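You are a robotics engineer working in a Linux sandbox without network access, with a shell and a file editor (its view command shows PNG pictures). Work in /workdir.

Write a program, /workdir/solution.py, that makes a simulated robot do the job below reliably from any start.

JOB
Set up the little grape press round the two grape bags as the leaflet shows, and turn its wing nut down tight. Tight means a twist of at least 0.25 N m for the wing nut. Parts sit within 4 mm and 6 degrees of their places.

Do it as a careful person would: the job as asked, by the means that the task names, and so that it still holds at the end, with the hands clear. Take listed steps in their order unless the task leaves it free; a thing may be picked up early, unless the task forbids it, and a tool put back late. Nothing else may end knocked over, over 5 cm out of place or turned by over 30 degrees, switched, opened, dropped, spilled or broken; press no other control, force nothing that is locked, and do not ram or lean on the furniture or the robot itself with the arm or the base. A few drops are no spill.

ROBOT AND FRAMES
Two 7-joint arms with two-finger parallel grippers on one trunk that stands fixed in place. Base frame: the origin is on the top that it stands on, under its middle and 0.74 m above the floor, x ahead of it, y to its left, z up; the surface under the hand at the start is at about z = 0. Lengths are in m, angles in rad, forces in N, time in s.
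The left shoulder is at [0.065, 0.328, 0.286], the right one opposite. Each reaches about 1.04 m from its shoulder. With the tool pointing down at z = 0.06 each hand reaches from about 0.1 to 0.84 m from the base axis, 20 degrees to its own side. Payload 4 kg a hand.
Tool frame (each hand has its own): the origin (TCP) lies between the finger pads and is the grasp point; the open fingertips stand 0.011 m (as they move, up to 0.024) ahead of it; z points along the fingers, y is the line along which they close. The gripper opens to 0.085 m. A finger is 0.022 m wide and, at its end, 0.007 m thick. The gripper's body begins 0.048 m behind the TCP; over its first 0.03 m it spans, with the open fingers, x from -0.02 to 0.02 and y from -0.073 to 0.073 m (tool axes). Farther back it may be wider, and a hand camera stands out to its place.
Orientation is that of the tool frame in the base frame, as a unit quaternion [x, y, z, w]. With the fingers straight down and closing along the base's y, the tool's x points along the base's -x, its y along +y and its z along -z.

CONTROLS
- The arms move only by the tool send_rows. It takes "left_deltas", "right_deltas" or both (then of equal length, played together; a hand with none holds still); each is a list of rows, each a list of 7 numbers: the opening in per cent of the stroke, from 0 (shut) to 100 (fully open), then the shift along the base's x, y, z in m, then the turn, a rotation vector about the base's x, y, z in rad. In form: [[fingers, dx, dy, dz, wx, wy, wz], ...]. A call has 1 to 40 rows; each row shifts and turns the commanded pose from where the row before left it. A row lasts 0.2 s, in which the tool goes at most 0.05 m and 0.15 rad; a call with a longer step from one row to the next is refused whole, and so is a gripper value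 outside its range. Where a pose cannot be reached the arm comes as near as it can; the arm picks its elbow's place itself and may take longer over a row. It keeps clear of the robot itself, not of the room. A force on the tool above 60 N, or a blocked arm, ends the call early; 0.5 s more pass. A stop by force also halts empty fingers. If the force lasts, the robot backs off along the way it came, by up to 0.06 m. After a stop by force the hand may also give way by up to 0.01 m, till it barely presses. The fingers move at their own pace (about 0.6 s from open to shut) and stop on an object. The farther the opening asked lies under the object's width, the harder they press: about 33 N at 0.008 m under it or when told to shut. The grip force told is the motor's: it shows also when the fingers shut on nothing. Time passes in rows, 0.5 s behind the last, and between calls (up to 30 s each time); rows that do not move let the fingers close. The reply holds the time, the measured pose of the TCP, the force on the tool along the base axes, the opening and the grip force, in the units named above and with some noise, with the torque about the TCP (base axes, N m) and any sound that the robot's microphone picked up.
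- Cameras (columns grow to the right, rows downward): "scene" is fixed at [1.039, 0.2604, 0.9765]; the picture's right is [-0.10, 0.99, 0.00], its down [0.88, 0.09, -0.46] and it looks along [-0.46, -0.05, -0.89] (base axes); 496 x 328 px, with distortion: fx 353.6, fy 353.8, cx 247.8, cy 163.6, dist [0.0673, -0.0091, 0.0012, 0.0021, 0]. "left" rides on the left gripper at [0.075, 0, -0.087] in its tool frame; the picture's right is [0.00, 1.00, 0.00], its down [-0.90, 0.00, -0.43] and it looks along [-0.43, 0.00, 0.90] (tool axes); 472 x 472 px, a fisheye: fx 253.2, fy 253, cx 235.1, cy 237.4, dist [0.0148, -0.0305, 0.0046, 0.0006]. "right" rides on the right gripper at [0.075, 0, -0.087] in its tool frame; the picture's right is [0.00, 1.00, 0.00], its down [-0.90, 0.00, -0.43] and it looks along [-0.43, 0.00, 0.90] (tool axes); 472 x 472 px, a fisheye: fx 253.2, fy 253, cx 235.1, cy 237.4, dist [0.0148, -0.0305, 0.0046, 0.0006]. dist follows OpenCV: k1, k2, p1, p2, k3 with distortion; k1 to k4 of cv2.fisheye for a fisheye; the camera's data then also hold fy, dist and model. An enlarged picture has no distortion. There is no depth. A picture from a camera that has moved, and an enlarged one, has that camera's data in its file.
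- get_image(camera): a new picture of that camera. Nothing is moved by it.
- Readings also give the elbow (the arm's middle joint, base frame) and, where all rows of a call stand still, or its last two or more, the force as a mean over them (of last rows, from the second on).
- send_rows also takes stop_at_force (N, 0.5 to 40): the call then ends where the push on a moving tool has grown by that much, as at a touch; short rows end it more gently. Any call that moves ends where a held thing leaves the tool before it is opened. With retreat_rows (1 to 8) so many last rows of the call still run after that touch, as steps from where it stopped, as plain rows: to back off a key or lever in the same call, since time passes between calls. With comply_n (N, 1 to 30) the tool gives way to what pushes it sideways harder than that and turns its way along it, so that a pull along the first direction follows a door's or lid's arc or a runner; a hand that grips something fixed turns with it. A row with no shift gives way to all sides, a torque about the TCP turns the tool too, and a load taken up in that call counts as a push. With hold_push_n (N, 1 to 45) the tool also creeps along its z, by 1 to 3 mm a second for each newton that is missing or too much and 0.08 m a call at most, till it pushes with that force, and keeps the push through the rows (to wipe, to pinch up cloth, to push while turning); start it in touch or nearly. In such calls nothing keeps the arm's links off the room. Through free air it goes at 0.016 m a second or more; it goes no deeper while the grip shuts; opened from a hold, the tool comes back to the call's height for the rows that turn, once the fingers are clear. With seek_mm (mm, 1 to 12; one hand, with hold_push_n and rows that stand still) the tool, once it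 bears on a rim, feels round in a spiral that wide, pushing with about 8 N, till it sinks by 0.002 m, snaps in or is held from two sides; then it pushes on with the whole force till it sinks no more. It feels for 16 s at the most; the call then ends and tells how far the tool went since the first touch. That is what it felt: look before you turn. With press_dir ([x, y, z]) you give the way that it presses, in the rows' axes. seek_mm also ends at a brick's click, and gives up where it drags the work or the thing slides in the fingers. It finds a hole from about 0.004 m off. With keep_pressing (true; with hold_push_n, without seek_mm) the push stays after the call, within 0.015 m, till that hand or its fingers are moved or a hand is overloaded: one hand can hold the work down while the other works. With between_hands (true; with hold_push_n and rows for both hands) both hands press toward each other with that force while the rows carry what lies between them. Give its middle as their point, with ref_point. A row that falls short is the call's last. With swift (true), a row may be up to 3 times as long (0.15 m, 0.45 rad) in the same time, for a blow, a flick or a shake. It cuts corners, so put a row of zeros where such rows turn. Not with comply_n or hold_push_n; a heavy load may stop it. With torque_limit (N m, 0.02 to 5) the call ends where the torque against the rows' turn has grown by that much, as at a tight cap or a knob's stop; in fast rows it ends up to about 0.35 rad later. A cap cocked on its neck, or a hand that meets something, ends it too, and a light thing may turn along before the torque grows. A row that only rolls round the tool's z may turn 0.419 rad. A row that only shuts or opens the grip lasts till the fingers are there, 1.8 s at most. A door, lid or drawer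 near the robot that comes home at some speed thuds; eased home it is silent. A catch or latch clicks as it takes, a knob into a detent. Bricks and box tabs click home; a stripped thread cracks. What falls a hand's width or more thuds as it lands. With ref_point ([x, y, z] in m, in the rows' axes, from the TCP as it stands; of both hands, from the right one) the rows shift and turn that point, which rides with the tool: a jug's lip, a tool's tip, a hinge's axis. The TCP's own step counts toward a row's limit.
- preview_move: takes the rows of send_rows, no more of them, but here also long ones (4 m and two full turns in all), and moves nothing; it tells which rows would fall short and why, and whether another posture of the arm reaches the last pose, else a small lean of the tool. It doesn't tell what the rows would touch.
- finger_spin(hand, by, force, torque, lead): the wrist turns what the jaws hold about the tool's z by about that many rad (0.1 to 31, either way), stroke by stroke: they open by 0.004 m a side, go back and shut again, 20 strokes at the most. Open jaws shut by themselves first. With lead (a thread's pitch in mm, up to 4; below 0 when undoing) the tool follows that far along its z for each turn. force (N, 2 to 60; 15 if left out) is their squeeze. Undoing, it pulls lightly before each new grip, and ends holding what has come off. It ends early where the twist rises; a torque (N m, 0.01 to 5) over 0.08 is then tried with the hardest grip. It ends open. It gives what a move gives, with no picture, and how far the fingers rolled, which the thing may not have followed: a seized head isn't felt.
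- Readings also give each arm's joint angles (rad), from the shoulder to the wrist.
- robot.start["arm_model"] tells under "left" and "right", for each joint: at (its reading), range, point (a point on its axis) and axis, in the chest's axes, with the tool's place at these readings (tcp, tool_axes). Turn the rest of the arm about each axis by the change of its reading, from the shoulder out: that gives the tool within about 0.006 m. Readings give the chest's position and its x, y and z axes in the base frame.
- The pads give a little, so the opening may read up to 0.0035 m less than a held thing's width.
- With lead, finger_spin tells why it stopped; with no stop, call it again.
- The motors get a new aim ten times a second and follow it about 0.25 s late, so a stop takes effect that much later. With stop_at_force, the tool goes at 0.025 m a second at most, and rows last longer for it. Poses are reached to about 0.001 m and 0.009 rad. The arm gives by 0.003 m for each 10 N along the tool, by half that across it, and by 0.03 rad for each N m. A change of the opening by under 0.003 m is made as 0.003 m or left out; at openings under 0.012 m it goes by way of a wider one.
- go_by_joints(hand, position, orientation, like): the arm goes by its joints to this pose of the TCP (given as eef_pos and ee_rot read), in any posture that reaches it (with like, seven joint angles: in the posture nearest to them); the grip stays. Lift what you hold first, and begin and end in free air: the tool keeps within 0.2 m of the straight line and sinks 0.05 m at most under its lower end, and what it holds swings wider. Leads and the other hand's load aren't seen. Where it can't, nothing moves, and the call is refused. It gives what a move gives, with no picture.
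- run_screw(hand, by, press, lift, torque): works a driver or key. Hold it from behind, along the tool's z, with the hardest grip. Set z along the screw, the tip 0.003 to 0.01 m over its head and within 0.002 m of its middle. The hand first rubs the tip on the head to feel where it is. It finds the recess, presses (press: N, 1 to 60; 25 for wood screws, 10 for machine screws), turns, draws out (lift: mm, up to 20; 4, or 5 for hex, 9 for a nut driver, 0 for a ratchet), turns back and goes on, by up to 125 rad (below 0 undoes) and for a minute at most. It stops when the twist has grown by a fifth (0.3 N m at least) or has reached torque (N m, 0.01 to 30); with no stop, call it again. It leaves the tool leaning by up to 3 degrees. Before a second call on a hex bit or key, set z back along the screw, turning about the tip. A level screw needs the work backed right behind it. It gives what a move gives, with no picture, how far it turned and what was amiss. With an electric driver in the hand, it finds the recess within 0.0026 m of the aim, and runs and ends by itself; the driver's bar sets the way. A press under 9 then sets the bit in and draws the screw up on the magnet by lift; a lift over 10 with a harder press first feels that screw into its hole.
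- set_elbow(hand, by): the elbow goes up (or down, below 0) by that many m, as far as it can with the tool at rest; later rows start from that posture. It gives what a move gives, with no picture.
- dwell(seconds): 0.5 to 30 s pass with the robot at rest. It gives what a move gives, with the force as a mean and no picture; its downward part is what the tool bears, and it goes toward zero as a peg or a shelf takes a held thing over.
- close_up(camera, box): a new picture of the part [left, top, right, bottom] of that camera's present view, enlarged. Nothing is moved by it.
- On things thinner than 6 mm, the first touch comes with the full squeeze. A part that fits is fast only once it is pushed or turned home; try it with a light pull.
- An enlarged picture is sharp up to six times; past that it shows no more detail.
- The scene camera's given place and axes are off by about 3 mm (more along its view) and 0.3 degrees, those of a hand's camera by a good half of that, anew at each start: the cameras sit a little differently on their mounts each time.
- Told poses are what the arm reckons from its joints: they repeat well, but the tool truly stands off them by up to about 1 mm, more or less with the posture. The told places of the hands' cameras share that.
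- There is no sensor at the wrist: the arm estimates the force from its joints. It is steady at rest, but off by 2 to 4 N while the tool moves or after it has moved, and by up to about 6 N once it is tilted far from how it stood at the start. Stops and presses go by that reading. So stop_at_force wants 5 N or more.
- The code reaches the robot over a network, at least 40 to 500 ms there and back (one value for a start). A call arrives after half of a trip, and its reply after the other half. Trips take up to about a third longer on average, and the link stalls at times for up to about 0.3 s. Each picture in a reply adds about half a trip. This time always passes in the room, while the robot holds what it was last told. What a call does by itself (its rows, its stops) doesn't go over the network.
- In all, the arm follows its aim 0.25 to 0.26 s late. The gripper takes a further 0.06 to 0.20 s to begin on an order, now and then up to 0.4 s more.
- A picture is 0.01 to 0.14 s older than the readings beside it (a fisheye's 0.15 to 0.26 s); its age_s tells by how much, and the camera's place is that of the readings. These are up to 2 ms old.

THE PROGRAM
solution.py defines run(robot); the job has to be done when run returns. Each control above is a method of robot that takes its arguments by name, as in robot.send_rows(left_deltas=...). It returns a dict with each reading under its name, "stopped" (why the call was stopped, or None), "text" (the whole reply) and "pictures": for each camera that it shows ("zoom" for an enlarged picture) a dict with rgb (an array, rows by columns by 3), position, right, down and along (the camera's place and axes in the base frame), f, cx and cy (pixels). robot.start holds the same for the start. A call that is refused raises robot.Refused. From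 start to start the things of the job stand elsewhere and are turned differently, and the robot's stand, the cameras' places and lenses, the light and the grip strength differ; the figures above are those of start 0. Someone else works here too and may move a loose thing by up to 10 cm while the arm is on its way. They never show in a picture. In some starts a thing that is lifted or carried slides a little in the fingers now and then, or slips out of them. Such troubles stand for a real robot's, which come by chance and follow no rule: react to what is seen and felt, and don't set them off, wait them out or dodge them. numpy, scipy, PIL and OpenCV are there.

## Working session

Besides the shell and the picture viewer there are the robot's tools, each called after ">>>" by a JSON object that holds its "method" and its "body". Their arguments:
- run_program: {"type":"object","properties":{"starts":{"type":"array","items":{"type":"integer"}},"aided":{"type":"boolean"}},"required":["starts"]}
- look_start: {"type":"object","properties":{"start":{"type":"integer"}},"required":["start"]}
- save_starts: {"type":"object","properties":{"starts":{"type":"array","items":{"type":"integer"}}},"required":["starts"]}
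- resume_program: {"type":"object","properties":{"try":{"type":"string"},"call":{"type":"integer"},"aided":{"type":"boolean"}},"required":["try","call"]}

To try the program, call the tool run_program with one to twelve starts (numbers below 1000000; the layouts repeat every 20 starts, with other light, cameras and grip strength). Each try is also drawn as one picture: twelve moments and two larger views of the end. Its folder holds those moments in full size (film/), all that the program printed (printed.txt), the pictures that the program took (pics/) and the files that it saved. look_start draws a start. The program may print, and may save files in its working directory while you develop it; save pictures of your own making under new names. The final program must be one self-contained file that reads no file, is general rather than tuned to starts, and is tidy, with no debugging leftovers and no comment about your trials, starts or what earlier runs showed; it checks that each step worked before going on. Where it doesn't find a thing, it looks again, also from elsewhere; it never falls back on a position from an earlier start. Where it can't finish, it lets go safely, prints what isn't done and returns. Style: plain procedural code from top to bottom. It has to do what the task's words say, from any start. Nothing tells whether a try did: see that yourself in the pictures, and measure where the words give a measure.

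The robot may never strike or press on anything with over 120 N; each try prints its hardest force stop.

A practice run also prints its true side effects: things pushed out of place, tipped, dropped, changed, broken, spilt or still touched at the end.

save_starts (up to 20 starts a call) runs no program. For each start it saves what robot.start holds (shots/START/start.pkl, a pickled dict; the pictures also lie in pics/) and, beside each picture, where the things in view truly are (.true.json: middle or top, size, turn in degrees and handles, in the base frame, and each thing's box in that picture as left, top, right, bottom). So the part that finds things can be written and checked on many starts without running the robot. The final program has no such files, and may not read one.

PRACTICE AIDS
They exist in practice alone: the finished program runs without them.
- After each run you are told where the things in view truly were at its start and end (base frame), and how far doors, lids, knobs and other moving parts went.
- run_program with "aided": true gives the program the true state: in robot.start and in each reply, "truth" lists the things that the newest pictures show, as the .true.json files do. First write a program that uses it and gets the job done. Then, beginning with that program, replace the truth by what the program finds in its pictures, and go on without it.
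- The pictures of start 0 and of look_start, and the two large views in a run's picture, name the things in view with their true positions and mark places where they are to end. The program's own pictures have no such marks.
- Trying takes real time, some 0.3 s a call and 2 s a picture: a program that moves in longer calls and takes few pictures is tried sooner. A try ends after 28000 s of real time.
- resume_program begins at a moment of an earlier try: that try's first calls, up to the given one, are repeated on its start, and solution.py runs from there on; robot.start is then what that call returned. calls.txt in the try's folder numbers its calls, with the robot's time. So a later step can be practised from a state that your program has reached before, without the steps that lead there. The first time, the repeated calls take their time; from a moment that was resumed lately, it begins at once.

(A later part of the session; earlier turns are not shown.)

```bash
cd /workdir && cat src/hh_search.py && cat src/j_job.py
```

```text
# ---------------------------------------------------------------- searching for a part that has fallen

SEARCH_RADIUS = 0.15
# how many turns about its length leave a part as it was
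LIKE_ROLLS = {"block": 4, "bag": 2}


def unexplained(view, known):
    """A mask of a view without the edges of the known things."""
    mask = np.ones(view["rgb"].shape[:2], np.uint8)
    for shape, T, _ in known:
        index = seen_edges(view, shape, T, [other for other in known if other[1] is not T])
        points, runs = apply(T, shape["points"][index]), 0.0016 * shape["runs"][index] @ T[:3, :3].T
        if len(index):
            strokes = np.stack([project(view, points - runs), project(view, points + runs)], 1)
            cv2.polylines(mask, np.int32(np.rint(strokes)), False, 0, 4)
    return mask


def clues(view, kind, known, blur):
    """Maps of a view: where it shows a kind's colours, and edges of eight directions that no known thing explains."""
    rows, cols = np.indices(view["rgb"].shape[:2])
    rays = np.dstack([(cols - view["cx"]) / view["f"], (rows - view["cy"]) / view["f"], np.ones(rows.shape)])
    own = np.isin(colours_at(view, apply(view["pose"], rays)), [CODES[name] for name in LOOKS[kind]])
    image = cv2.GaussianBlur(view["rgb"].astype(np.float32), (0, 0), 1.0)
    brightness = image.mean(2, keepdims=True) + 25
    down, right = (2 * change @ CONTRAST / brightness for change in np.gradient(image, axis=(0, 1)))
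    width = 0.6 * blur * view["f"] / view["pose"][2, 3]
    disc = cv2.getStructuringElement(cv2.MORPH_ELLIPSE, (2 * int(width) + 1,) * 2)
    bearings = np.arange(8) * np.pi / 8
    strength = np.array([np.linalg.norm(np.cos(a) * down - np.sin(a) * right, axis=2) for a in bearings])
    strength = np.maximum(strength - np.roll(strength, 4, 0) * 2, 0) * unexplained(view, known)
    edges = [cv2.GaussianBlur(cv2.dilate(np.float32(s ** 2 / (s ** 2 + 0.07 ** 2)), disc), (0, 0), width)
             for s in strength]
    return {"view": view, "colour": cv2.GaussianBlur(np.float32(own), (0, 0), width / 1.2), "edges": np.array(edges)}


def pixels_in(view, poses, points):
    """The columns and rows at which an enlarged view shows the points of a model in each of the poses."""
    seen = riding(np.float32(inv(view["pose"]) @ poses), np.float32(points))
    return seen[..., :2] * (view["f"] / np.maximum(seen[..., 2:], 0.01)) + np.float32([view["cx"], view["cy"]])


def looked_up(maps, pixels, *layer):
    cols, rows = np.moveaxis(np.clip(np.rint(pixels), 0, np.array(maps.shape[:-3:-1]) - 1).astype(int), -1, 0)
    return maps[(*layer, rows, cols)]


def colour_match(shape, poses, all_clues):
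    points = np.array([0.7 * corner + 0.3 * piece["middle"] for piece in shape["pieces"]
                       if piece["solid"] and piece["colour"] != "pale" for corner in piece["corners"]])
    points = points[np.linspace(0, len(points) - 1, min(20, len(points))).astype(int)]
    return np.mean([looked_up(c["colour"], pixels_in(c["view"], poses, points)).mean(1) for c in all_clues], 0)


def edge_match(shape, poses, all_clues):
    """For each pose, how well the model's outline and creases lie on unexplained edges."""
    some = np.linspace(0, len(shape["points"]) - 1, 240).astype(int)
    points, faces, total = shape["points"][some], shape["faces"][some], 0
    for c in all_clues:
        eyes = np.einsum("pji,pj->pi", poses[:, :3, :3], c["view"]["pose"][:3, 3] - poses[:, :3, 3])
        front, back = (eyes @ faces[:, k].T > (faces[:, k] * points).sum(1) for k in (0, 1))
        shown = (front != back) | (shape["crease"][some] & front)
        pixels = pixels_in(c["view"], poses, points)
        along = pixels_in(c["view"], poses, points + 0.002 * shape["runs"][some]) - pixels
        weight = shown * np.hypot(along[..., 0], along[..., 1])
        layer = np.rint(np.arctan2(along[..., 1], along[..., 0]) * 8 / np.pi).astype(int) % 8
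        total += (looked_up(c["edges"], pixels, layer) * weight).sum(1) / (weight.sum(1) + 1e-6)
    return total / len(all_clues)


def landings(shape, R, spots, ground):
    """The poses in which a model, turned so, comes down on the relief with its middle over each spot."""
    points = (np.r_[shape["corners"][::len(shape["corners"]) // 80 + 1],
                    shape["points"][::len(shape["points"]) // 120 + 1]] - shape["middle"]) @ R.T
    heights = (heights_under(ground, spots[:, None] + points[:, :2], 0) - points[:, 2]).max(1)
    poses = np.tile(pose(R=R), (len(spots), 1, 1))
    poses[:, :3, 3] = np.c_[spots, heights] - R @ shape["middle"]
    return poses


def leaders(shape, poses, scores, count):
    """The best poses that are not alike."""
    marks = riding(poses, shape["middle"] + shape["radius"] * np.r_[np.eye(3), -np.eye(3)]).reshape(len(poses), -1)
    order, chosen = np.argsort(-scores)[:4000], []
    while len(order) and len(chosen) < count:
        chosen.append(order[0])
        order = order[np.abs(marks[order] - marks[order[0]]).max(1) > 0.25 * shape["radius"]]
    return poses[chosen]


def attitudes(kind, all_of_them):
    """Turns in which a part may lie: those in which it rests on level ground, or all."""
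    tips = [np.zeros(3), *TOPPLED.get(kind, ())]
    if all_of_them:
        tilts = np.arange(0.28, np.pi / min(2, LIKE_ROLLS.get(kind, 1)), 0.28)
        tips = [tilt * np.array([np.cos(a), np.sin(a), 0])
                for tilt in tilts for a in np.arange(0, 2 * np.pi / LIKE_TURNS[kind], 0.28 / np.sin(tilt))]
    yaws = np.linspace(0, 2 * np.pi, 24 if all_of_them else 48, endpoint=False)
    return [turn(yaw * UP) @ turn(tip) for tip in tips for yaw in yaws]


def righted(kind, T):
    """Of the poses in which a part looks the same, the most upright."""
    middle, count = SHAPES[kind]["middle"], LIKE_ROLLS.get(kind, 1)
    return max((T @ twisted(np.eye(4), np.array([0, 0, 0, 2 * np.pi * k / count, 0, 0]), middle) for k in range(count)),
               key=lambda option: option[2, 2])


def search_views(views, kind, centre, others):
    """The pose of a part that lies anyhow on the table or on other things near the centre, and how sure it is."""
    shape, known, random = SHAPES[kind], solids(others, 0.0005), np.random.default_rng(0)
    ground, size = relief(others, centre, 0.3, 0.0015), shape["radius"]
    coarse, fine = ([clues(view, kind, known, blur) for view in views] for blur in (0.002 + 0.04 * size, 0.0017))
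    step = 0.003 + 0.05 * size
    spots = np.mgrid[-SEARCH_RADIUS:SEARCH_RADIUS:step, -SEARCH_RADIUS:SEARCH_RADIUS:step].reshape(2, -1).T
    spots, best = centre[:2] + spots[np.hypot(*spots.T) < SEARCH_RADIUS], (0.0, np.eye(4))

    def rated(poses, all_clues):
        return edge_match(shape, poses, all_clues) + 0.6 * colour_match(shape, poses, all_clues)

    for all_of_them in (False,) if kind == "pan" else (False, True):
        poses = []
        for R in attitudes(kind, all_of_them):
            options = landings(shape, R, spots, ground)
            colour = colour_match(shape, options, coarse)
            options = options[colour >= max(0.8 * colour.max(), np.sort(colour)[-300])]
            poses += list(options[np.argsort(-rated(options, coarse))[:2]])
        poses = leaders(shape, np.array(poses), rated(np.array(poses), coarse), 40)
        scales = np.outer(np.linspace(0, 1, 150) ** 0.3, np.repeat([0.6 * step, 0.11], 3))
        for spread, count in ((1, 40), (0.7, 30), (0.5, 20), (0.35, 12), (0.25, 8)):
            all_clues = coarse if spread > 0.5 else fine
            for k, T in enumerate(poses):
                twists = spread * scales * random.normal(size=scales.shape)
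                options = np.array([twisted(T, twist, apply(T, shape["middle"])) for twist in twists])
                poses[k] = options[rated(options, all_clues).argmax()]
            poses = leaders(shape, poses, rated(poses, all_clues), count)
        for T in poses:
            T, share, count = fit(views, shape, T, freedom((0.003, 0.003, 0.004), (5, 5, 5)), known)
            sure = min(1, count / 100) * (0.6 * share + 0.25 * rated(T[None], fine)[0])
            if "GUESS" in globals(): note("guess", round(share, 2), count, round(sure, 2), edge_match(shape, T[None], fine), colour_match(shape, T[None], fine), apply(T, shape["middle"]), round(np.degrees(np.arccos(righted(kind, T)[2, 2]))))
            best = max(best, (sure, righted(kind, T)), key=lambda result: result[0])
        if best[0] > 0.8:
            break
    return best[1], best[0]


def views_round(world, point):
    """Up to three enlarged views of what lies round a point, from different sides."""
    views = []
    hands = sorted(HANDS, key=lambda hand: abs(np.linalg.norm((point - SHOULDERS[hand])[:2]) - 0.4))
    for hand, roll in itertools.product(hands, (0, 1.9, -1.9)):
        if len(views) < 3 and succeeds(world, 1, hover_over, hand, point, roll):
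            views.append(look(world, hand, point + np.c_[circle(0.16), np.full(24, 0.05)]))
    return views


def search_for(world, thing):
    """Looks closely for a thing that is not where it should be. Returns the views if it is found."""
    kind, middle = thing["kind"], middle_of(thing)
    others = [t for t in world["things"]
              if t is not thing and not t.get("lost") and not (kind == "pan" and "step" in t)]
    for _ in range(2):
        point = middle * (1, 1, 0)
        views = views_round(world, point)
        T, sure = search_views(views, kind, point, others) if views else (thing["pose"], 0)
        middle = apply(T, SHAPES[kind]["middle"])
        note("SEARCH", kind, round(sure, 2), middle, round(np.degrees(np.arccos(min(1, T[2, 2])))), [(t["centre"], t["yaw"], t.get("tilt")) for t in DEV.get("truth", []) if kind in t["name"]])
        if not 0.5 < sure < 0.8 or np.linalg.norm((middle - point)[:2]) < 0.08:
            break
    if sure < 0.58:
        return None
    level = flat(*middle[:2], 0, yaw_of(T)) @ shifted(UPRIGHT[kind][0], -SHAPES[kind]["middle"] * (1, 1, 0))
    landed = landings(SHAPES[kind], T[:3, :3], middle[None, :2], relief(others, point, 0.3, 0.0015))[0]
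    T = landed if gap(T, landed)[0] < 0.006 else T
    astray = kind != "pan" and (gap(T, level)[0] > 0.003 or gap(T, level)[1] > 0.1)
    if kind == "pan":
        move_press(world, level)
    thing.update(pose=T if astray else level, astray=astray, lost=False)
    return views


# ---------------------------------------------------------------- the job

MOST_MOVES, MOST_MISHAPS = 90, 8


def free_places(world, step):
    taken = [thing["seat"] for thing in world["things"] if thing.get("step") == step]
    return [(seat, place) for seat, place in enumerate(STEPS[step][1]) if seat not in taken]


def open_steps(world):
    return [step for step in range(len(STEPS)) if free_places(world, step)]


def near_press(world, thing, margin):
    return np.linalg.norm((middle_of(thing) - the_pan(world)["pose"][:3, 3])[:2]) < 0.11 + margin


def strays(world):
    """The parts that lie in the pan but are not in place, the uppermost first."""
    inside = [thing for thing in world["things"] if thing.get("astray") and near_press(world, thing, 0)]
    return sorted(inside, key=lambda thing: -middle_of(thing)[2])


def sits(world, thing, place, slack):
    """Whether a part sits within the slack (m) of a place, and is turned off it by as little."""
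    kind, target = thing["kind"], the_pan(world)["pose"] @ place
    off = middle_of(thing) - apply(target, SHAPES[kind]["middle"])
    tilt = np.arccos(min(1, thing["pose"][2, 2]))
    turned = 0 if kind == "plate" else min(gap(T, thing["pose"])[1] for T in alike(kind, target))
    return max(np.hypot(*off[:2]), abs(off[2])) < slack and max(tilt, turned) < 28 * slack


def tighten(world, hand, step, nut):
    """Runs the wing nut, which is on the spindle, down and tight."""
    if not world["load"]:
        hover_over(world, hand, nut["pose"][:3, 3], 0)
        regrip_nut(world, hand, nut)
    screw_down(world, hand, nut)
    note("tight")
    release(world, hand)
    nut.update(step=step, seat=0, astray=False)


def plan_step(world, kind, options):
    """The next move towards one of the options (place, drop) for a kind; what lies astray in the press comes first."""
    loose = strays(world) or [t for t in world["things"] if t["kind"] == kind and "step" not in t]
    expect(not loose and "no %s is found" % kind)
    first = loose[0]
    if len(strays(world)) > 1 or first["kind"] != kind:
        plan = plan_removal(world, loose)
    else:
        targets = [(shifted(the_pan(world)["pose"] @ place, drop * UP), 200 * drop) for place, drop in options]
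        plan = plan_part(world, loose, targets)
    if not plan:
        first["boxed_in"] = first.get("boxed_in", 0) + 1
        lose(first, "cannot be gripped where it lies")
    plan["thing"]["boxed_in"] = 0
    return plan


def advance(world, step):
    """Makes one move of a step: books a part that sits well, clears the press, or brings a part in or nearer."""
    kind, slack = STEPS[step][0], 0.0032 + 0.0004 * world["redone"][step]
    for thing in (t for t in strays(world) if t["kind"] == kind):
        if thing.get("threaded"):
            return tighten(world, thing["threaded"], step, thing)
        for seat, place in free_places(world, step):
            if kind != "nut" and not thing.get("in_the_way") and sits(world, thing, place, slack):
                return thing.update(step=step, seat=seat, astray=False)
    world["redone"][step] += bool(strays(world))
    options = [(T, drop) for _, place in free_places(world, step)
               for T in alike(kind, place) for drop in DROPS.get(kind, (0,))]
    plan = pick(world, lambda: plan_step(world, kind, options))
    hand, thing = plan["hand"], plan["thing"]
    if "stop" in plan:
        return set_down(world, hand, plan["stop"])
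    place, drop = options[plan["choice"]]
    lower(world, hand, place, drop)
    thing["astray"] = True
    if kind == "nut":
        thing["threaded"] = hand
        return tighten(world, hand, step, thing)
    release(world, hand)
    check_place(world, hand, thing, place)


def put_away(world):
    """Frees the hand: what it still holds goes back to where it came from, or else to a free spot on the table."""
    hand, load = world["busy"], world["load"]
    world["reading"] = world["robot"].dwell(seconds=0.8)
    for who, goal in world["goals"] if not load or holds(world, hand) else ():
        world["failures"][who].append(goal)
    world["goals"] = []
    if load and load.get("threaded"):
        release(world, hand)
    elif load and holds(world, hand):
        targets = load["source"] + [T for spot in free_spots(world, load) for T in rests_at(load["kind"], spot)]
        expect(not targets and "there is no room on the table for the %s" % load["kind"])
        costs = effort(world, hand, np.array(targets) @ inv(load["held"]), 1.3)
        costs[:len(load["source"])] -= 4
        load["source"] = []
        set_down(world, hand, targets[costs.argmin()])
    elif load:
        load.update(pose=tool(world, hand) @ load["held"], lost=True)
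        world["fallen"].add(load["kind"])
        world["load"] = None


def review_press(world, views):
    """Takes a part that has been knocked out of its place off the books, and with it the parts of later steps."""
    knocked = len(STEPS)
    for thing in sorted((t for t in the_press(world) if "step" in t), key=lambda t: t["step"]):
        before = refit(world, views, thing, freedom((0.001, 0.001, 0.001), (0.5, 0.5, 1)), search=False)[1]
        T, share, count = refit(world, views, thing, freedom((0.008, 0.008, 0.002), (2, 2, 10)))
        note("review", thing["kind"], round(before, 2), round(share, 2), count, 1000 * distance(thing, dict(thing, pose=T)))
        if count > 90 and (share < 0.45 or share > before + 0.05):
            thing.update(pose=T, lost=share < 0.6)
        place = STEPS[thing["step"]][1][thing["seat"]]
        if thing["step"] > knocked or thing.get("lost") or not sits(world, thing, place, 0.0048):
            knocked = min(knocked, thing.pop("step"))
            thing["astray"] = True


def search_for_lost(world):
    """Searches for each thing that is lost, and forgets one that is not found near where it was."""
    for thing in iter(lambda: next((t for t in world["things"] if t.get("lost")), None), None):
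        known = sum(t["kind"] == thing["kind"] and not t.get("lost") for t in world["things"])
        views = search_for(world, thing) if known < COUNTS[thing["kind"]] else None
        if not views and thing["kind"] == "pan":
            thing["lost"] = False
        elif not views:
            world["things"] = [t for t in world["things"] if t is not thing]
        elif near_press(world, thing, SHAPES[thing["kind"]]["radius"]):
            review_press(world, views)


def open_up(world):
    """Marks the parts of the latest step to be taken off again, so that the fingers get at a stray."""
    placed = [thing for thing in the_press(world) if "step" in thing]
    latest = max((thing["step"] for thing in placed), default=None)
    for thing in placed:
        if thing["step"] == latest:
            del thing["step"]
            thing.update(astray=True, in_the_way=True)


def regroup(world):
    """After a mishap: frees the hand and finds what is lost; after several, takes stock of the table anew."""
    put_away(world)
    if abs(world["reading"][world["busy"] + "_joint angles"][2]) > 0.6:
        park(world, world["busy"])
    search_for_lost(world)
    if any(thing.get("boxed_in", 0) > 1 and thing["kind"] in ("bag", "half", "staple") for thing in strays(world)):
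        open_up(world)
    if world["mishaps"] % 3 == 0:
        world["things"] = [t for t in world["things"]
                           if t["kind"] in ("pan", "leaflet") or "step" in t or t.get("astray")]
    if missing(world):
        survey(world)
        sharpen(world)
        search_for_lost(world)
    note([(t["kind"], np.round(middle_of(t)[:2], 3).tolist(), round(np.degrees(yaw_of(t["pose"])))) for t in world["things"] if "step" not in t])


def begin(world):
    """Takes stock of the table, and finds how the hands' cameras sit."""
    world["things"] = []
    unfold(world)
    survey(world)
    for hand in ("right", "left"):
        calibrate(world, hand)
    sharpen(world)
    note([(t["kind"], np.round(middle_of(t)[:2], 3).tolist(), round(np.degrees(yaw_of(t["pose"])))) for t in world["things"]])


def let_down(world):
    """Lowers the load where it is till it bears on something, and lets it go."""
    hand = world["busy"]
    feel(world, hand, [shifted(tool(world, hand), (0.012 - tool(world, hand)[2, 3]) * UP)], 8)
    release(world, hand)


def assemble(world):
    """Works on the first of the leaflet's steps that is not done, till all are or too many moves in a row go wrong."""
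    for _ in range(MOST_MOVES):
        if not open_steps(world) or world["mishaps"] > MOST_MISHAPS:
            return
        if succeeds(world, 1, advance, open_steps(world)[0]):
            world["mishaps"], world["goals"] = 0, []
        else:
            world["mishaps"] += 1
            if not succeeds(world, 3, regroup):
                return


def run(robot):
    world = {
        "robot": robot, "reading": robot.start,
        "opening": dict.fromkeys(HANDS, STROKE),     # what each gripper is told
        "mounts": dict.fromkeys(HANDS, np.eye(4)),   # how each hand's camera sits off its told place
        "busy": None, "load": None,                  # the hand that is at work, and what it holds
        "things": [], "fallen": set(),               # what is known on the table, and the kinds that have slipped
        "bare": np.zeros(TABLE_SIZE, bool),          # where bare table was seen
        "goals": [],                                 # the tool poses of the present move
        "failures": {hand: [] for hand in HANDS},    # tool poses at which a move went wrong
        "mishaps": 0, "redone": [0] * len(STEPS),    # moves gone wrong in a row, and parts set anew in each step
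    }
    if succeeds(world, 3, begin):
        assemble(world)
    if not succeeds(world, 3, put_away) and world["load"]:
        succeeds(world, 1, let_down)
    if world["busy"] and not succeeds(world, 3, park, world["busy"]):
        print("Not done: the hands are not clear.")
    undone = ["%s (%d)" % (STEPS[step][0], len(free_places(world, step))) for step in open_steps(world)]
    print("Not done: " + ", ".join(undone) + "." if undone else "The press is set up and its wing nut is tight.")
```

```bash
cd /workdir && cat src/a_geom.py src/b_shapes.py src/c_fit.py
```

```text
"""Sets up the little grape press round its two bags, and turns the wing nut down tight.

The hands' cameras find the parts by colour and outline, and solid models of the parts are fitted to the edges in the
pictures. Step by step, as the leaflet shows, a part is picked up, sighted in the fingers together with the press,
lowered by feel and looked at in its place. A part that was moved or has fallen is searched for and taken up again.
"""
import functools
import itertools

import cv2
import numpy as np
from scipy.spatial.transform import Rotation, Slerp

UP = np.array([0.0, 0.0, 1.0])
HANDS = ("left", "right")
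CONTRAST = np.array([[0.33, 1.0, 0.0], [0.33, -1.0, -1.0], [0.33, 0.0, 1.0]], np.float32)


# ---------------------------------------------------------------- poses

def unit(v):
    v = np.asarray(v, float)
    return v / (np.linalg.norm(v, axis=-1, keepdims=True) + 1e-12)


def turn(vec):
    """Rotation matrix of a rotation vector."""
    return cv2.Rodrigues(np.asarray(vec, float))[0]


def rotvec(R):
    return Rotation.from_matrix(R).as_rotvec()


def pose(p=(0, 0, 0), R=np.eye(3)):
    T = np.eye(4)
    T[:3, :3], T[:3, 3] = R, p
    return T


def flat(x, y, z=0.0, yaw=0.0):
    return pose((x, y, z), turn((0, 0, yaw)))


def inv(T):
    return pose(-T[:3, :3].T @ T[:3, 3], T[:3, :3].T)


def apply(T, points):
    return np.asarray(points, float) @ T[:3, :3].T + T[:3, 3]


def shifted(T, by):
    return pose(T[:3, 3] + by, T[:3, :3])


def twisted(T, twist, about):
    """T shifted by twist[:3] and turned by twist[3:] about a point."""
    R = turn(twist[3:])
    return pose(about + twist[:3] + R @ (T[:3, 3] - about), R @ T[:3, :3])


def yaw_of(T):
    return np.arctan2(T[1, 0], T[0, 0])


def wrap(angle, period=2 * np.pi):
    return (angle + period / 2) % period - period / 2


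def gap(A, B):
    """Distance and angle between two poses."""
    return np.linalg.norm(A[:3, 3] - B[:3, 3]), np.linalg.norm(rotvec(A[:3, :3].T @ B[:3, :3]))


# ---------------------------------------------------------------- solids

def loft(rings, colour, solid=True, edges=True):
    """A piece stretched over rings of equally many corners: its faces, edges and corners."""
    V = np.array(rings, float)
    caps = [unit(np.cross(r - r.mean(0), np.roll(r, -1, 0) - r.mean(0)).sum(0)) for r in (V[0], V[-1])]
    if caps[1] @ (V[-1].mean(0) - V[0].mean(0)) < 0:
        return loft(V[:, ::-1], colour, solid, edges)
    W = np.roll(V, -1, 1)
    side = unit(np.cross(W[1:] - V[:-1], V[1:] - W[:-1]))
    faces = np.concatenate([np.broadcast_to(-caps[0], V[:1].shape), side, np.broadcast_to(caps[1], V[:1].shape)])
    lines = np.concatenate([np.stack([V, W, faces[:-1], faces[1:]], 2).reshape(-1, 4, 3),
                            np.stack([V[:-1], V[1:], side, np.roll(side, 1, 1)], 2).reshape(-1, 4, 3)])
    corners = V.reshape(-1, 3)
    normals = np.concatenate([[-caps[0], caps[1]], side.reshape(-1, 3)])
    return {"corners": corners, "normals": normals, "offsets": (corners @ normals.T).max(0), "colour": colour,
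            "solid": solid, "rings": V, "lines": lines if edges else lines[:0], "middle": corners.mean(0),
            "radius": np.linalg.norm(corners - corners.mean(0), axis=1).max()}


def prism(outline, z0, z1, colour, place=np.eye(4), **options):
    rings = [apply(place, np.c_[outline, np.broadcast_to(z, len(outline))]) for z in (z0, z1)]
    return loft(rings, colour, **options)


def rectangle(x0, x1, y0, y1):
    return np.array([[x0, y0], [x1, y0], [x1, y1], [x0, y1]])


def arc(radius, a0, a1, count):
    a = np.linspace(a0, a1, count)
    return radius * np.c_[np.cos(a), np.sin(a)]


def circle(radius, count=24, at=(0, 0)):
    return arc(radius, 0, 2 * np.pi, count + 1)[:-1] + at


def bore(outline, z):
    """The rim of a hole in a face that looks up."""
    piece = prism(outline, z - 1e-4, z, None, solid=False)
    top = piece["lines"][len(outline):2 * len(outline)].copy()
    top[:, 2] = unit(UP + 0.02 * top[:, 2])
    return dict(piece, lines=top, hole=True)


def model(pieces, spacing=0.003):
    """Pieces joined to a model, with points sampled along their edges."""
    lines = np.concatenate([p["lines"] for p in pieces])
    owner = np.concatenate([np.full(len(p["lines"]), i) for i, p in enumerate(pieces)])
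    bend = np.array([-1 if p.get("smooth") else 2 if p.get("hole") else 0.6 for p in pieces])
    crease = (lines[:, 2] * lines[:, 3]).sum(1) < bend[owner]
    counts = np.maximum(1, np.round(np.linalg.norm(lines[:, 1] - lines[:, 0], axis=1) / spacing)).astype(int)
    line = np.repeat(np.arange(len(lines)), counts)
    part = np.concatenate([(np.arange(n) + 0.5) / n for n in counts] + [np.zeros(0)])
    corners = np.concatenate([p["corners"] for p in pieces])
    middle = (corners.min(0) + corners.max(0)) / 2
    return {"pieces": pieces, "line": line, "part": part, "owner": owner[line], "crease": crease[line],
            "points": lines[line, 0] + part[:, None] * (lines[line, 1] - lines[line, 0]),
            "runs": unit(lines[line, 1] - lines[line, 0]), "faces": lines[line, 2:],
            "corners": corners, "middle": middle, "radius": np.linalg.norm(corners - middle, axis=1).max()}


def hidden(points, eye, blockers):
    """Which points lie behind a solid of the blockers (model, pose, growth), seen from the eye."""
    out = np.zeros(len(points), bool)
    for shape, T, growth in blockers:
        back = inv(T)
        e = apply(back, eye)
        rays = apply(back, points) - e
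        length = np.linalg.norm(rays, axis=1)
        rays /= length[:, None]
        for piece in shape["pieces"]:
            if not piece["solid"]:
                continue
            to = piece["middle"] - e
            near = np.flatnonzero(~out & (to @ to - (rays @ to) ** 2 < (piece["radius"] + abs(growth)) ** 2))
            if len(near):
                slope = rays[near] @ piece["normals"].T
                cross = (piece["offsets"] + growth - piece["normals"] @ e) / np.where(slope == 0, 1e-12, slope)
                enter = np.where(slope < 0, cross, 0).max(1)
                leave = np.where(slope >= 0, cross, 9).min(1)
                out[near] = enter < np.minimum(leave, length[near] - 0.0005)
    return out


# ---------------------------------------------------------------- the parts and the gripper

FLOOR, NUT_SEAT, THREAD_START, SPINDLE_TOP = 0.04, 0.19, 0.2005, 0.209
EYE = np.array([0.0852, 0.011, 0.086])
PIN_LENGTH = 0.027
STROKE = 0.085
POSTS = np.array([[-0.04, 0], [0.06, 0.33], [0.06, -0.33]])
LEAFLET_FACE = pose((0, -0.0965, 0), turn((np.pi / 3, 0, 0)))


def pan_pieces():
    south = -np.pi / 2
    outer = np.r_[[[0.0178, -0.135]], arc(0.11, south + 0.162, south + 2 * np.pi - 0.162, 48), [[-0.0178, -0.135]]]
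    inner = np.r_[[[-0.014, -0.135]], arc(0.1042, south + 2 * np.pi - 0.134, south + 0.134, 48), [[0.014, -0.135]]]
    foot, top = np.repeat([0.044, 0.037], 50), np.repeat([0.0536, 0.0546], 50)
    pieces = [prism(np.r_[outer, inner], foot, top, "red", solid=False),
              prism(circle(0.107), 0.03, FLOOR, "red", edges=False),
              prism(rectangle(-0.016, 0.016, -0.134, -0.1), 0.03, FLOOR, "red", edges=False),
              loft([np.c_[circle(r, 16), np.full(16, z)] for r, z in
                    ((0.007, FLOOR), (0.007, SPINDLE_TOP - 0.004), (0.005, SPINDLE_TOP))], "pale")]
    for side in (1, -1):
        pieces += [prism(rectangle(0.077, 0.083, -0.0048, 0.0048), FLOOR, 0.048, "red", flat(0, 0, 0, side * a))
                   for a in np.radians([40, 90, 140])]
        pieces.append(prism(rectangle(side * 0.064, side * 0.078, -0.0022, 0.0022), FLOOR, 0.0437, "red"))
    return pieces


def half_pieces():
    pieces = [prism(rectangle(0.065, 0.0732, -0.009, 0.009), 0, 0.1, "wood", flat(0, 0, 0, a))
              for a in np.linspace(0.1873, np.pi - 0.1873, 10)]
    hoop = np.r_[arc(0.0754, 0.045, np.pi - 0.045, 25), arc(0.072, np.pi - 0.045, 0.045, 25)]
    pieces += [prism(hoop, z, z + 0.014, "dark", solid=False) for z in (0.012, 0.0723)]
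    for side in (1, -1):
        at = (side * EYE[0], EYE[1])
        pieces += [prism(circle(0.007, 16, at), 0.064, EYE[2], "dark"), bore(circle(0.0036, 16, at), EYE[2])]
    return pieces


def bag_pieces():
    oval = np.sign(circle(1)) * np.abs(circle(1)) ** 0.773
    bag = loft([np.c_[oval * (a, b), np.full(24, z)] for a, b, z in
                ((0.037, 0.0166, 0), (0.0437, 0.0199, 0.007), (0.046, 0.0208, 0.025), (0.0437, 0.0199, 0.044),
                 (0.037, 0.017, 0.05))], "purple")
    return [dict(bag, smooth=True)]


def staple_pieces():
    core = np.repeat(rectangle(-0.0034, 0.0034, -0.0154, 0.0154), 4, 0)
    rounding = np.concatenate([arc(0.0015, a, a + np.pi / 2, 4) for a in np.pi * np.array([1, 1.5, 0, 0.5])])
    head = loft([np.c_[core + share * rounding, np.full(16, PIN_LENGTH + z)] for share, z in
                 ((0.3, 0), (0.75, 0.0005), (1, 0.0015), (1, 0.0285), (0.75, 0.0295), (0.3, 0.03))], "yellow")
    pins = [loft([np.c_[circle(r, 16, (0, y)), np.full(16, z)] for r, z in
                  ((0.0008, 0), (0.003, 0.004), (0.003, PIN_LENGTH))], "pale") for y in (EYE[1], -EYE[1])]
    return [dict(piece, smooth=True) for piece in (head, *pins)]


def board_pieces():
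    outline = np.r_[arc(0.063, 0.031, np.pi - 0.031, 25), rectangle(-0.009, 0.009, 0.002, 0.009)[[0, 3, 2, 1]]]
    return [prism(outline, 0, 0.012, "wood"), prism(rectangle(-0.043, 0.043, 0.019, 0.039), 0.012, 0.03, "wood")]


def nut_pieces():
    wing = np.array([[0.015, 0.0075], [0.0457, 0.0154], [0.0478, 0.0308], [0.0364, 0.0326], [0.015, 0.0225]])
    wings = [loft([np.c_[side * wing[:, 0], np.full(5, y), wing[:, 1]] for y in (-0.0058, 0.0058)], "red")
             for side in (1, -1)]
    return [prism(circle(0.017, 32), 0, 0.028, "red"), bore(circle(0.0073), 0.028), *wings]


def leaflet_pieces():
    rungs = np.linspace(0, 0.305, 7)
    pieces = [prism(rectangle(-0.21, 0.21, a, b), -0.002, 0, "pale", LEAFLET_FACE) for a, b in zip(rungs, rungs[1:])]
    drawings = [(x, y, 0.025) for x in (-0.154, -0.052, 0.05, 0.152) for y in (0.125, 0.217)]
    for x, y, r in drawings + [(-0.156, 0.022, 0.018), (-0.026, 0.047, 0.028), (0.127, 0.052, 0.03)]:
        pieces.append(prism(circle(r, 10, (x, y)), 0, 0.001, "print", LEAFLET_FACE, solid=False, edges=False))
    return pieces


SHAPES = {
    "pan": model(pan_pieces()),
    "bag": model(bag_pieces(), 0.002),
    "half": model(half_pieces()),
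    "staple": model(staple_pieces(), 0.001),
    "board": model(board_pieces(), 0.002),
    "block": model([prism(rectangle(-0.045, 0.045, -0.011, 0.011), 0, 0.022, "wood")], 0.002),
    "plate": model([prism(circle(0.044, 48), 0, 0.006, "dark"), prism(circle(0.018, 32), 0.006, 0.026, "dark"),
                    bore(circle(0.0076), 0.026)], 0.002),
    "nut": model(nut_pieces(), 0.002),
    "holder": model([prism(rectangle(-0.075, 0.075, -0.025, 0.025), 0, 0.029, "wood")]),
    "leaflet": model(leaflet_pieces(), 0.01),
    "robot": model([prism(circle(0.047), 0, 0.045, None), prism(rectangle(-0.11, 0.03, -0.035, 0.035), 0, 0.125, None),
                    prism(circle(0.04, 12, POSTS[0]), 0, 1.0, None),
                    *[prism(circle(0.056, 12, post), 0, 0.78, None) for post in POSTS[1:]]], 1.0),
}


def linkage(width):
    """The angle of the finger links, and how far the finger tips stand ahead of the TCP, at an opening."""
    angle = np.arcsin((width / 2 - 0.0057) / 0.0575)
    return angle, 0.0575 * np.cos(angle) - 0.0331


def link_piece(a, b, radius, half_a, half_b):
    """A gripper link between two joints (y, z), half_a and half_b wide along the tool's x."""
    along = unit(np.subtract(b, a)) * radius
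    out = np.array([along[1], -along[0]])
    outline = np.array([a - along + out / 2, a + out, b + out, b + along + out / 2,
                        b + along - out / 2, b - out, a - out, a - along - out / 2])
    halves = np.array([half_a, half_a, half_b, half_b, half_b, half_b, half_a, half_a])
    return loft([np.c_[s * halves, outline] for s in (-1, 1)], "dark")


@functools.lru_cache(maxsize=None)
def gripper_at(millimetres):
    y = millimetres / 2000
    angle, tip = linkage(2 * y)
    knuckle = np.array([y + 0.0075, tip - 0.0445])
    heel = knuckle + (0.018, -0.0065)
    crank = np.array([0.0306, -0.0836])
    crank_end = crank + 0.0318 * np.array([np.cos(0.57 - angle), np.sin(0.57 - angle)])
    back = rectangle(y + 0.007, y + 0.013, tip - 0.04, tip - 0.0065)
    bridge = np.array([[y + 0.007, tip - 0.038], [y + 0.013, tip - 0.038], heel + 0.004, heel + (0.004, -0.005),
                       knuckle - 0.005])
    pieces = [loft([np.c_[rectangle(-a, a, -b, b), np.full(4, z)] for a, b, z in
                    ((0.012, 0.021, -0.049), (0.026, 0.043, -0.083), (0.034, 0.038, -0.105))], "dark"),
              prism(circle(0.039, 12), -0.17, -0.105, "dark"), prism(circle(0.046, 12), -0.3, -0.17, "dark"),
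              prism(rectangle(-0.054, -0.03, -0.018, 0.018), -0.124, -0.085, "dark"),
              prism(rectangle(0.04, 0.1, -0.016, 0.016), -0.13, -0.085, "dark", solid=False),
              prism(rectangle(0.03, 0.08, -0.046, 0.046), -0.17, -0.14, "dark")]
    for side in (np.array([1, 1]), np.array([-1, 1])):
        pad = rectangle(y, y + 0.007, tip - 0.0375, tip)
        pieces += [loft([np.c_[np.full(len(shape), x), shape * side] for x in (-half, half)], "dark")
                   for shape, half in ((pad, 0.011), (back, 0.0075), (bridge, 0.0075))]
        pieces += [link_piece(side * (0.0132, -0.0776), side * knuckle, 0.006, 0.0195, 0.0135),
                   link_piece(side * crank_end, side * heel, 0.006, 0.0135, 0.0135),
                   link_piece(side * crank, side * crank_end, 0.009, 0.006, 0.006)]
    return model(pieces, 1.0)


def gripper(width):
    return gripper_at(int(round(1000 * np.clip(width, 0, STROKE))))


def skin(shape):
    """Points all over a model's surface, closer together on its small pieces."""
    if "skin" not in shape:
        points = [shape["corners"]]
        for piece in shape["pieces"]:
            step = np.clip(piece["radius"] / 10, 0.002, 0.009)
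            for a, b in piece["lines"][:, :2]:
                points.append(np.linspace(a, b, int(np.linalg.norm(b - a) / step) + 2))
            if piece["solid"]:
                low, high = piece["corners"].min(0), piece["corners"].max(0)
                grid = np.stack(np.meshgrid(*map(np.arange, low, high, [1.5 * step] * 3)), -1).reshape(-1, 3)
                depth = (piece["offsets"] - grid @ piece["normals"].T).min(1)
                points.append(grid[(depth >= 0) & (depth < 1.5 * step)])
        shape["skin"] = np.concatenate(points)
    return shape["skin"]


# ---------------------------------------------------------------- fitting models to pictures

def project(view, points):
    """Pixels of points given in the base frame."""
    x, y, z = apply(inv(view["pose"]), np.atleast_2d(points)).T
    k = view.get("dist")
    if view.get("model") == "fisheye":
        r = np.hypot(x, y) + 1e-12
        a = np.arctan2(r, z)
        scale = a * (1 + a * a * (k[0] + a * a * (k[1] + a * a * (k[2] + a * a * k[3])))) / r
        u, v = x * scale, y * scale
    else:
        u, v = x / np.maximum(z, 1e-3), y / np.maximum(z, 1e-3)
        if k is not None:
            r2 = np.minimum(u * u + v * v, 2.0)
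            scale = 1 + r2 * (k[0] + r2 * (k[1] + r2 * k[4]))
            u, v = (u * scale + 2 * k[2] * u * v + k[3] * (r2 + 2 * u * u),
                    v * scale + 2 * k[3] * u * v + k[2] * (r2 + 2 * v * v))
    return np.stack([view["cx"] + view["f"] * u, view["cy"] + view.get("fy", view["f"]) * v], 1)


def in_picture(view, pixels, border=3):
    rows, cols = view["rgb"].shape[:2]
    inside = ((pixels >= border) & (pixels <= np.array([cols, rows]) - 1 - border)).all(1)
    if view.get("model") == "fisheye":
        inside &= np.hypot(pixels[:, 0] - view["cx"], pixels[:, 1] - view["cy"]) < 1.08 * view["f"]
    return inside


def sample(image, pixels):
    flat_pixels = np.asarray(pixels, np.float32).reshape(-1, 2)
    padded = np.resize(flat_pixels, (len(flat_pixels) // 1000 + 1, 1000, 2))
    values = cv2.remap(image, padded, None, cv2.INTER_LINEAR, borderMode=cv2.BORDER_REPLICATE)
    return values.reshape(-1, *image.shape[2:])[:len(flat_pixels)].reshape(*pixels.shape[:-1], *image.shape[2:])


def seen_edges(view, shape, T, blockers=()):
    """Indices of the model's edge points that a view shows."""
    eye = view["pose"][:3, 3]
    facing = np.einsum("nfk,nk->nf", shape["faces"], apply(inv(T), eye) - shape["points"]) > 0
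    index = np.flatnonzero((facing[:, 0] != facing[:, 1]) | (shape["crease"] & facing[:, 0]))
    index = index[in_picture(view, project(view, apply(T, shape["points"][index])))]
    blockers = [(shape, T, -0.0002), *blockers, *view.get("blockers", ())]
    return index[~hidden(apply(T, shape["points"][index]), eye, blockers)]


def edge_profiles(view, shape, T, reach, blockers=()):
    """Contrast across each visible edge, out to reach metres on either side, and how a shift moves the edge."""
    index = seen_edges(view, shape, T, blockers)
    points = apply(T, shape["points"][index])
    pixels = project(view, points)
    moves = np.stack([project(view, points + 1e-5 * axis) - pixels for axis in np.eye(3)], 2) / 1e-5
    along = np.einsum("nij,nj->ni", moves, shape["runs"][index] @ T[:3, :3].T)
    scale = np.linalg.norm(moves, axis=(1, 2)) / np.sqrt(2)
    keep = np.linalg.norm(along, axis=1) > 0.25 * scale
    if keep.sum() < 5:
        return None
    index, points, pixels, moves, along = index[keep], points[keep], pixels[keep], moves[keep], unit(along[keep])
    across = np.stack([along[:, 1], -along[:, 0]], 1)
    scale = float(np.median(scale))
    step = max(0.6, reach * scale / 28)
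    count = int(max(6, reach * scale / step)) + 2
    offsets = step * np.arange(-count, count + 1)
    image = cv2.GaussianBlur(view["rgb"].astype(np.float32), (0, 0), max(0.7, 0.7 * step))
    line = pixels[:, None] + offsets[None, :, None] * across[:, None]
    spread = max(1.0, 0.001 * scale)
    colour = sum(sample(image, line + s * spread * along[:, None]) for s in (-1, 0, 1)) / 3
    change = (colour[:, 2:] - colour[:, :-2]) @ CONTRAST / (colour[:, 1:-1].mean(2, keepdims=True) + 25)
    strength = np.linalg.norm(change, axis=2) * max(1.0, 1.1 / step)
    return {"index": index, "points": points, "pixels": pixels, "across": across, "strength": strength, "step": step,
            "scale": scale, "slope": np.einsum("ni,nij->nj", across, moves)}


def edge_peaks(profile):
    """Offsets in pixels of the contrast peaks across each edge, and how much each counts (0 to 1)."""
    s = profile["strength"]
    before, here, after = s[:, :-2], s[:, 1:-1], s[:, 2:]
    fine = np.clip(0.5 * (before - after) / np.minimum(before - 2 * here + after, -1e-9), -0.5, 0.5)
    offsets = (np.arange(here.shape[1]) - here.shape[1] // 2 + fine) * profile["step"]
    weight = here ** 2 / (here ** 2 + 0.07 ** 2) * (0.6 + 0.4 * here / (here + 0.3))
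    return offsets, np.where((here >= before) & (here > after), weight, 0)


def pull(profile, moved, width):
    """For edges moved by so many pixels: what is left to the nearest good peak, and its weight."""
    if "peaks" not in profile:
        profile["peaks"] = edge_peaks(profile)
    offsets, weight = profile["peaks"]
    rest = offsets - moved[:, None]
    near = weight * np.exp(-0.5 * (rest / width) ** 2)
    rows, best = np.arange(len(rest)), near.argmax(1)
    return rest[rows, best], near[rows, best]


def twist_slope(profile, about):
    return np.c_[profile["slope"], np.cross(profile["points"] - about, profile["slope"])]


def freedom(shifts, degrees, axes=np.eye(3)):
    """Twists by which a pose is unsure: shifts along and turns about the given axes."""
    spans = np.zeros((6, 6))
    spans[:3, :3], spans[3:, 3:] = axes * shifts, axes * np.radians(degrees)
    return spans[:, np.abs(spans).sum(0) > 0]


def coarse_search(profiles, spans, about, size):
    """The twist, out of a grid over the three widest freedoms, that lays the most edges on contrast."""
    moves = np.linalg.norm(spans[:3], axis=0) + size * np.linalg.norm(spans[3:], axis=0)
    wide = np.argsort(-moves)[:3]
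    cell = max(0.0006, (np.prod(2 * moves[wide]) / 6000) ** (1 / len(wide)))
    grid = np.array(list(itertools.product(*[np.linspace(-1, 1, 2 * int(m / cell) + 1) * (m >= cell)
                                             for m in moves[wide]])))
    twists = grid @ spans[:, wide].T
    total, count = np.zeros(len(grid)), 0
    for profile in profiles:
        some = slice(None, None, len(profile["index"]) // 300 + 1)
        weight = edge_peaks(profile)[1][some]
        width = max(0.6 * cell * profile["scale"] / profile["step"], 1.0)
        places = np.arange(weight.shape[1])
        near = (weight[:, None, :] * np.exp(-0.5 * ((places[:, None] - places) / width) ** 2)).max(2)
        near[:, [0, -1]] = 0
        moved = twist_slope(profile, about)[some] @ twists.T / profile["step"] + len(places) // 2
        total += np.take_along_axis(near, np.clip(np.rint(moved), 0, len(places) - 1).astype(int), 1).sum(0)
        count += len(near)
    return twists[np.argmax(total / count - 0.02 * (grid ** 2).sum(1))]


def fit(views, shape, T, spans, blockers=(), about=None, search=True):
    """Moves a model within its freedoms till its edges lie on those in the views.

    Returns the pose, the share of its visible edge points that found an edge, and their number."""
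    start, anchor = T, shape["middle"] if about is None else apply(inv(T), about)
    size = 0.7 * shape["radius"]
    for span in ((spans, 0.4 * spans) if search else ()):
        about = apply(T, anchor)
        reach = np.linalg.norm(span[:3], axis=0).max() * 1.4 + size * np.linalg.norm(span[3:], axis=0).max()
        profiles = [p for p in (edge_profiles(v, shape, T, reach + 0.001, blockers) for v in views) if p]
        if profiles:
            T = twisted(T, coarse_search(profiles, span, about, size), about)
    share, count = 0.0, 0
    for width in (0.0009, 0.0005, 0.00035):
        about = apply(T, anchor)
        profiles = [p for p in (edge_profiles(v, shape, T, 4 * width, blockers) for v in views) if p]
        if not profiles:
            return start, 0.0, 0
        so_far = np.r_[about - apply(start, anchor), rotvec(T[:3, :3] @ start[:3, :3].T)]
        so_far = np.linalg.lstsq(spans, so_far, rcond=None)[0]
        x = np.zeros(spans.shape[1])
        for _ in range(5):
            normal, right, found = 4 * np.eye(len(x)), -4 * (so_far + x), []
            for profile in profiles:
                slope = twist_slope(profile, about) @ spans
                pixels = max(width * profile["scale"], 0.8)
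                rest, weight = pull(profile, slope @ x, pixels)
                found.append(weight)
                weight = weight / max(0.0007 * profile["scale"], 1.5) ** 2
                normal += slope.T @ (weight[:, None] * slope)
                right += slope.T @ (weight * rest)
            x += np.linalg.solve(normal, right)
        T = twisted(T, spans @ x, about)
        share, count = np.mean(np.concatenate(found) > 0.15), sum(map(len, found))
    return T, share, count
```

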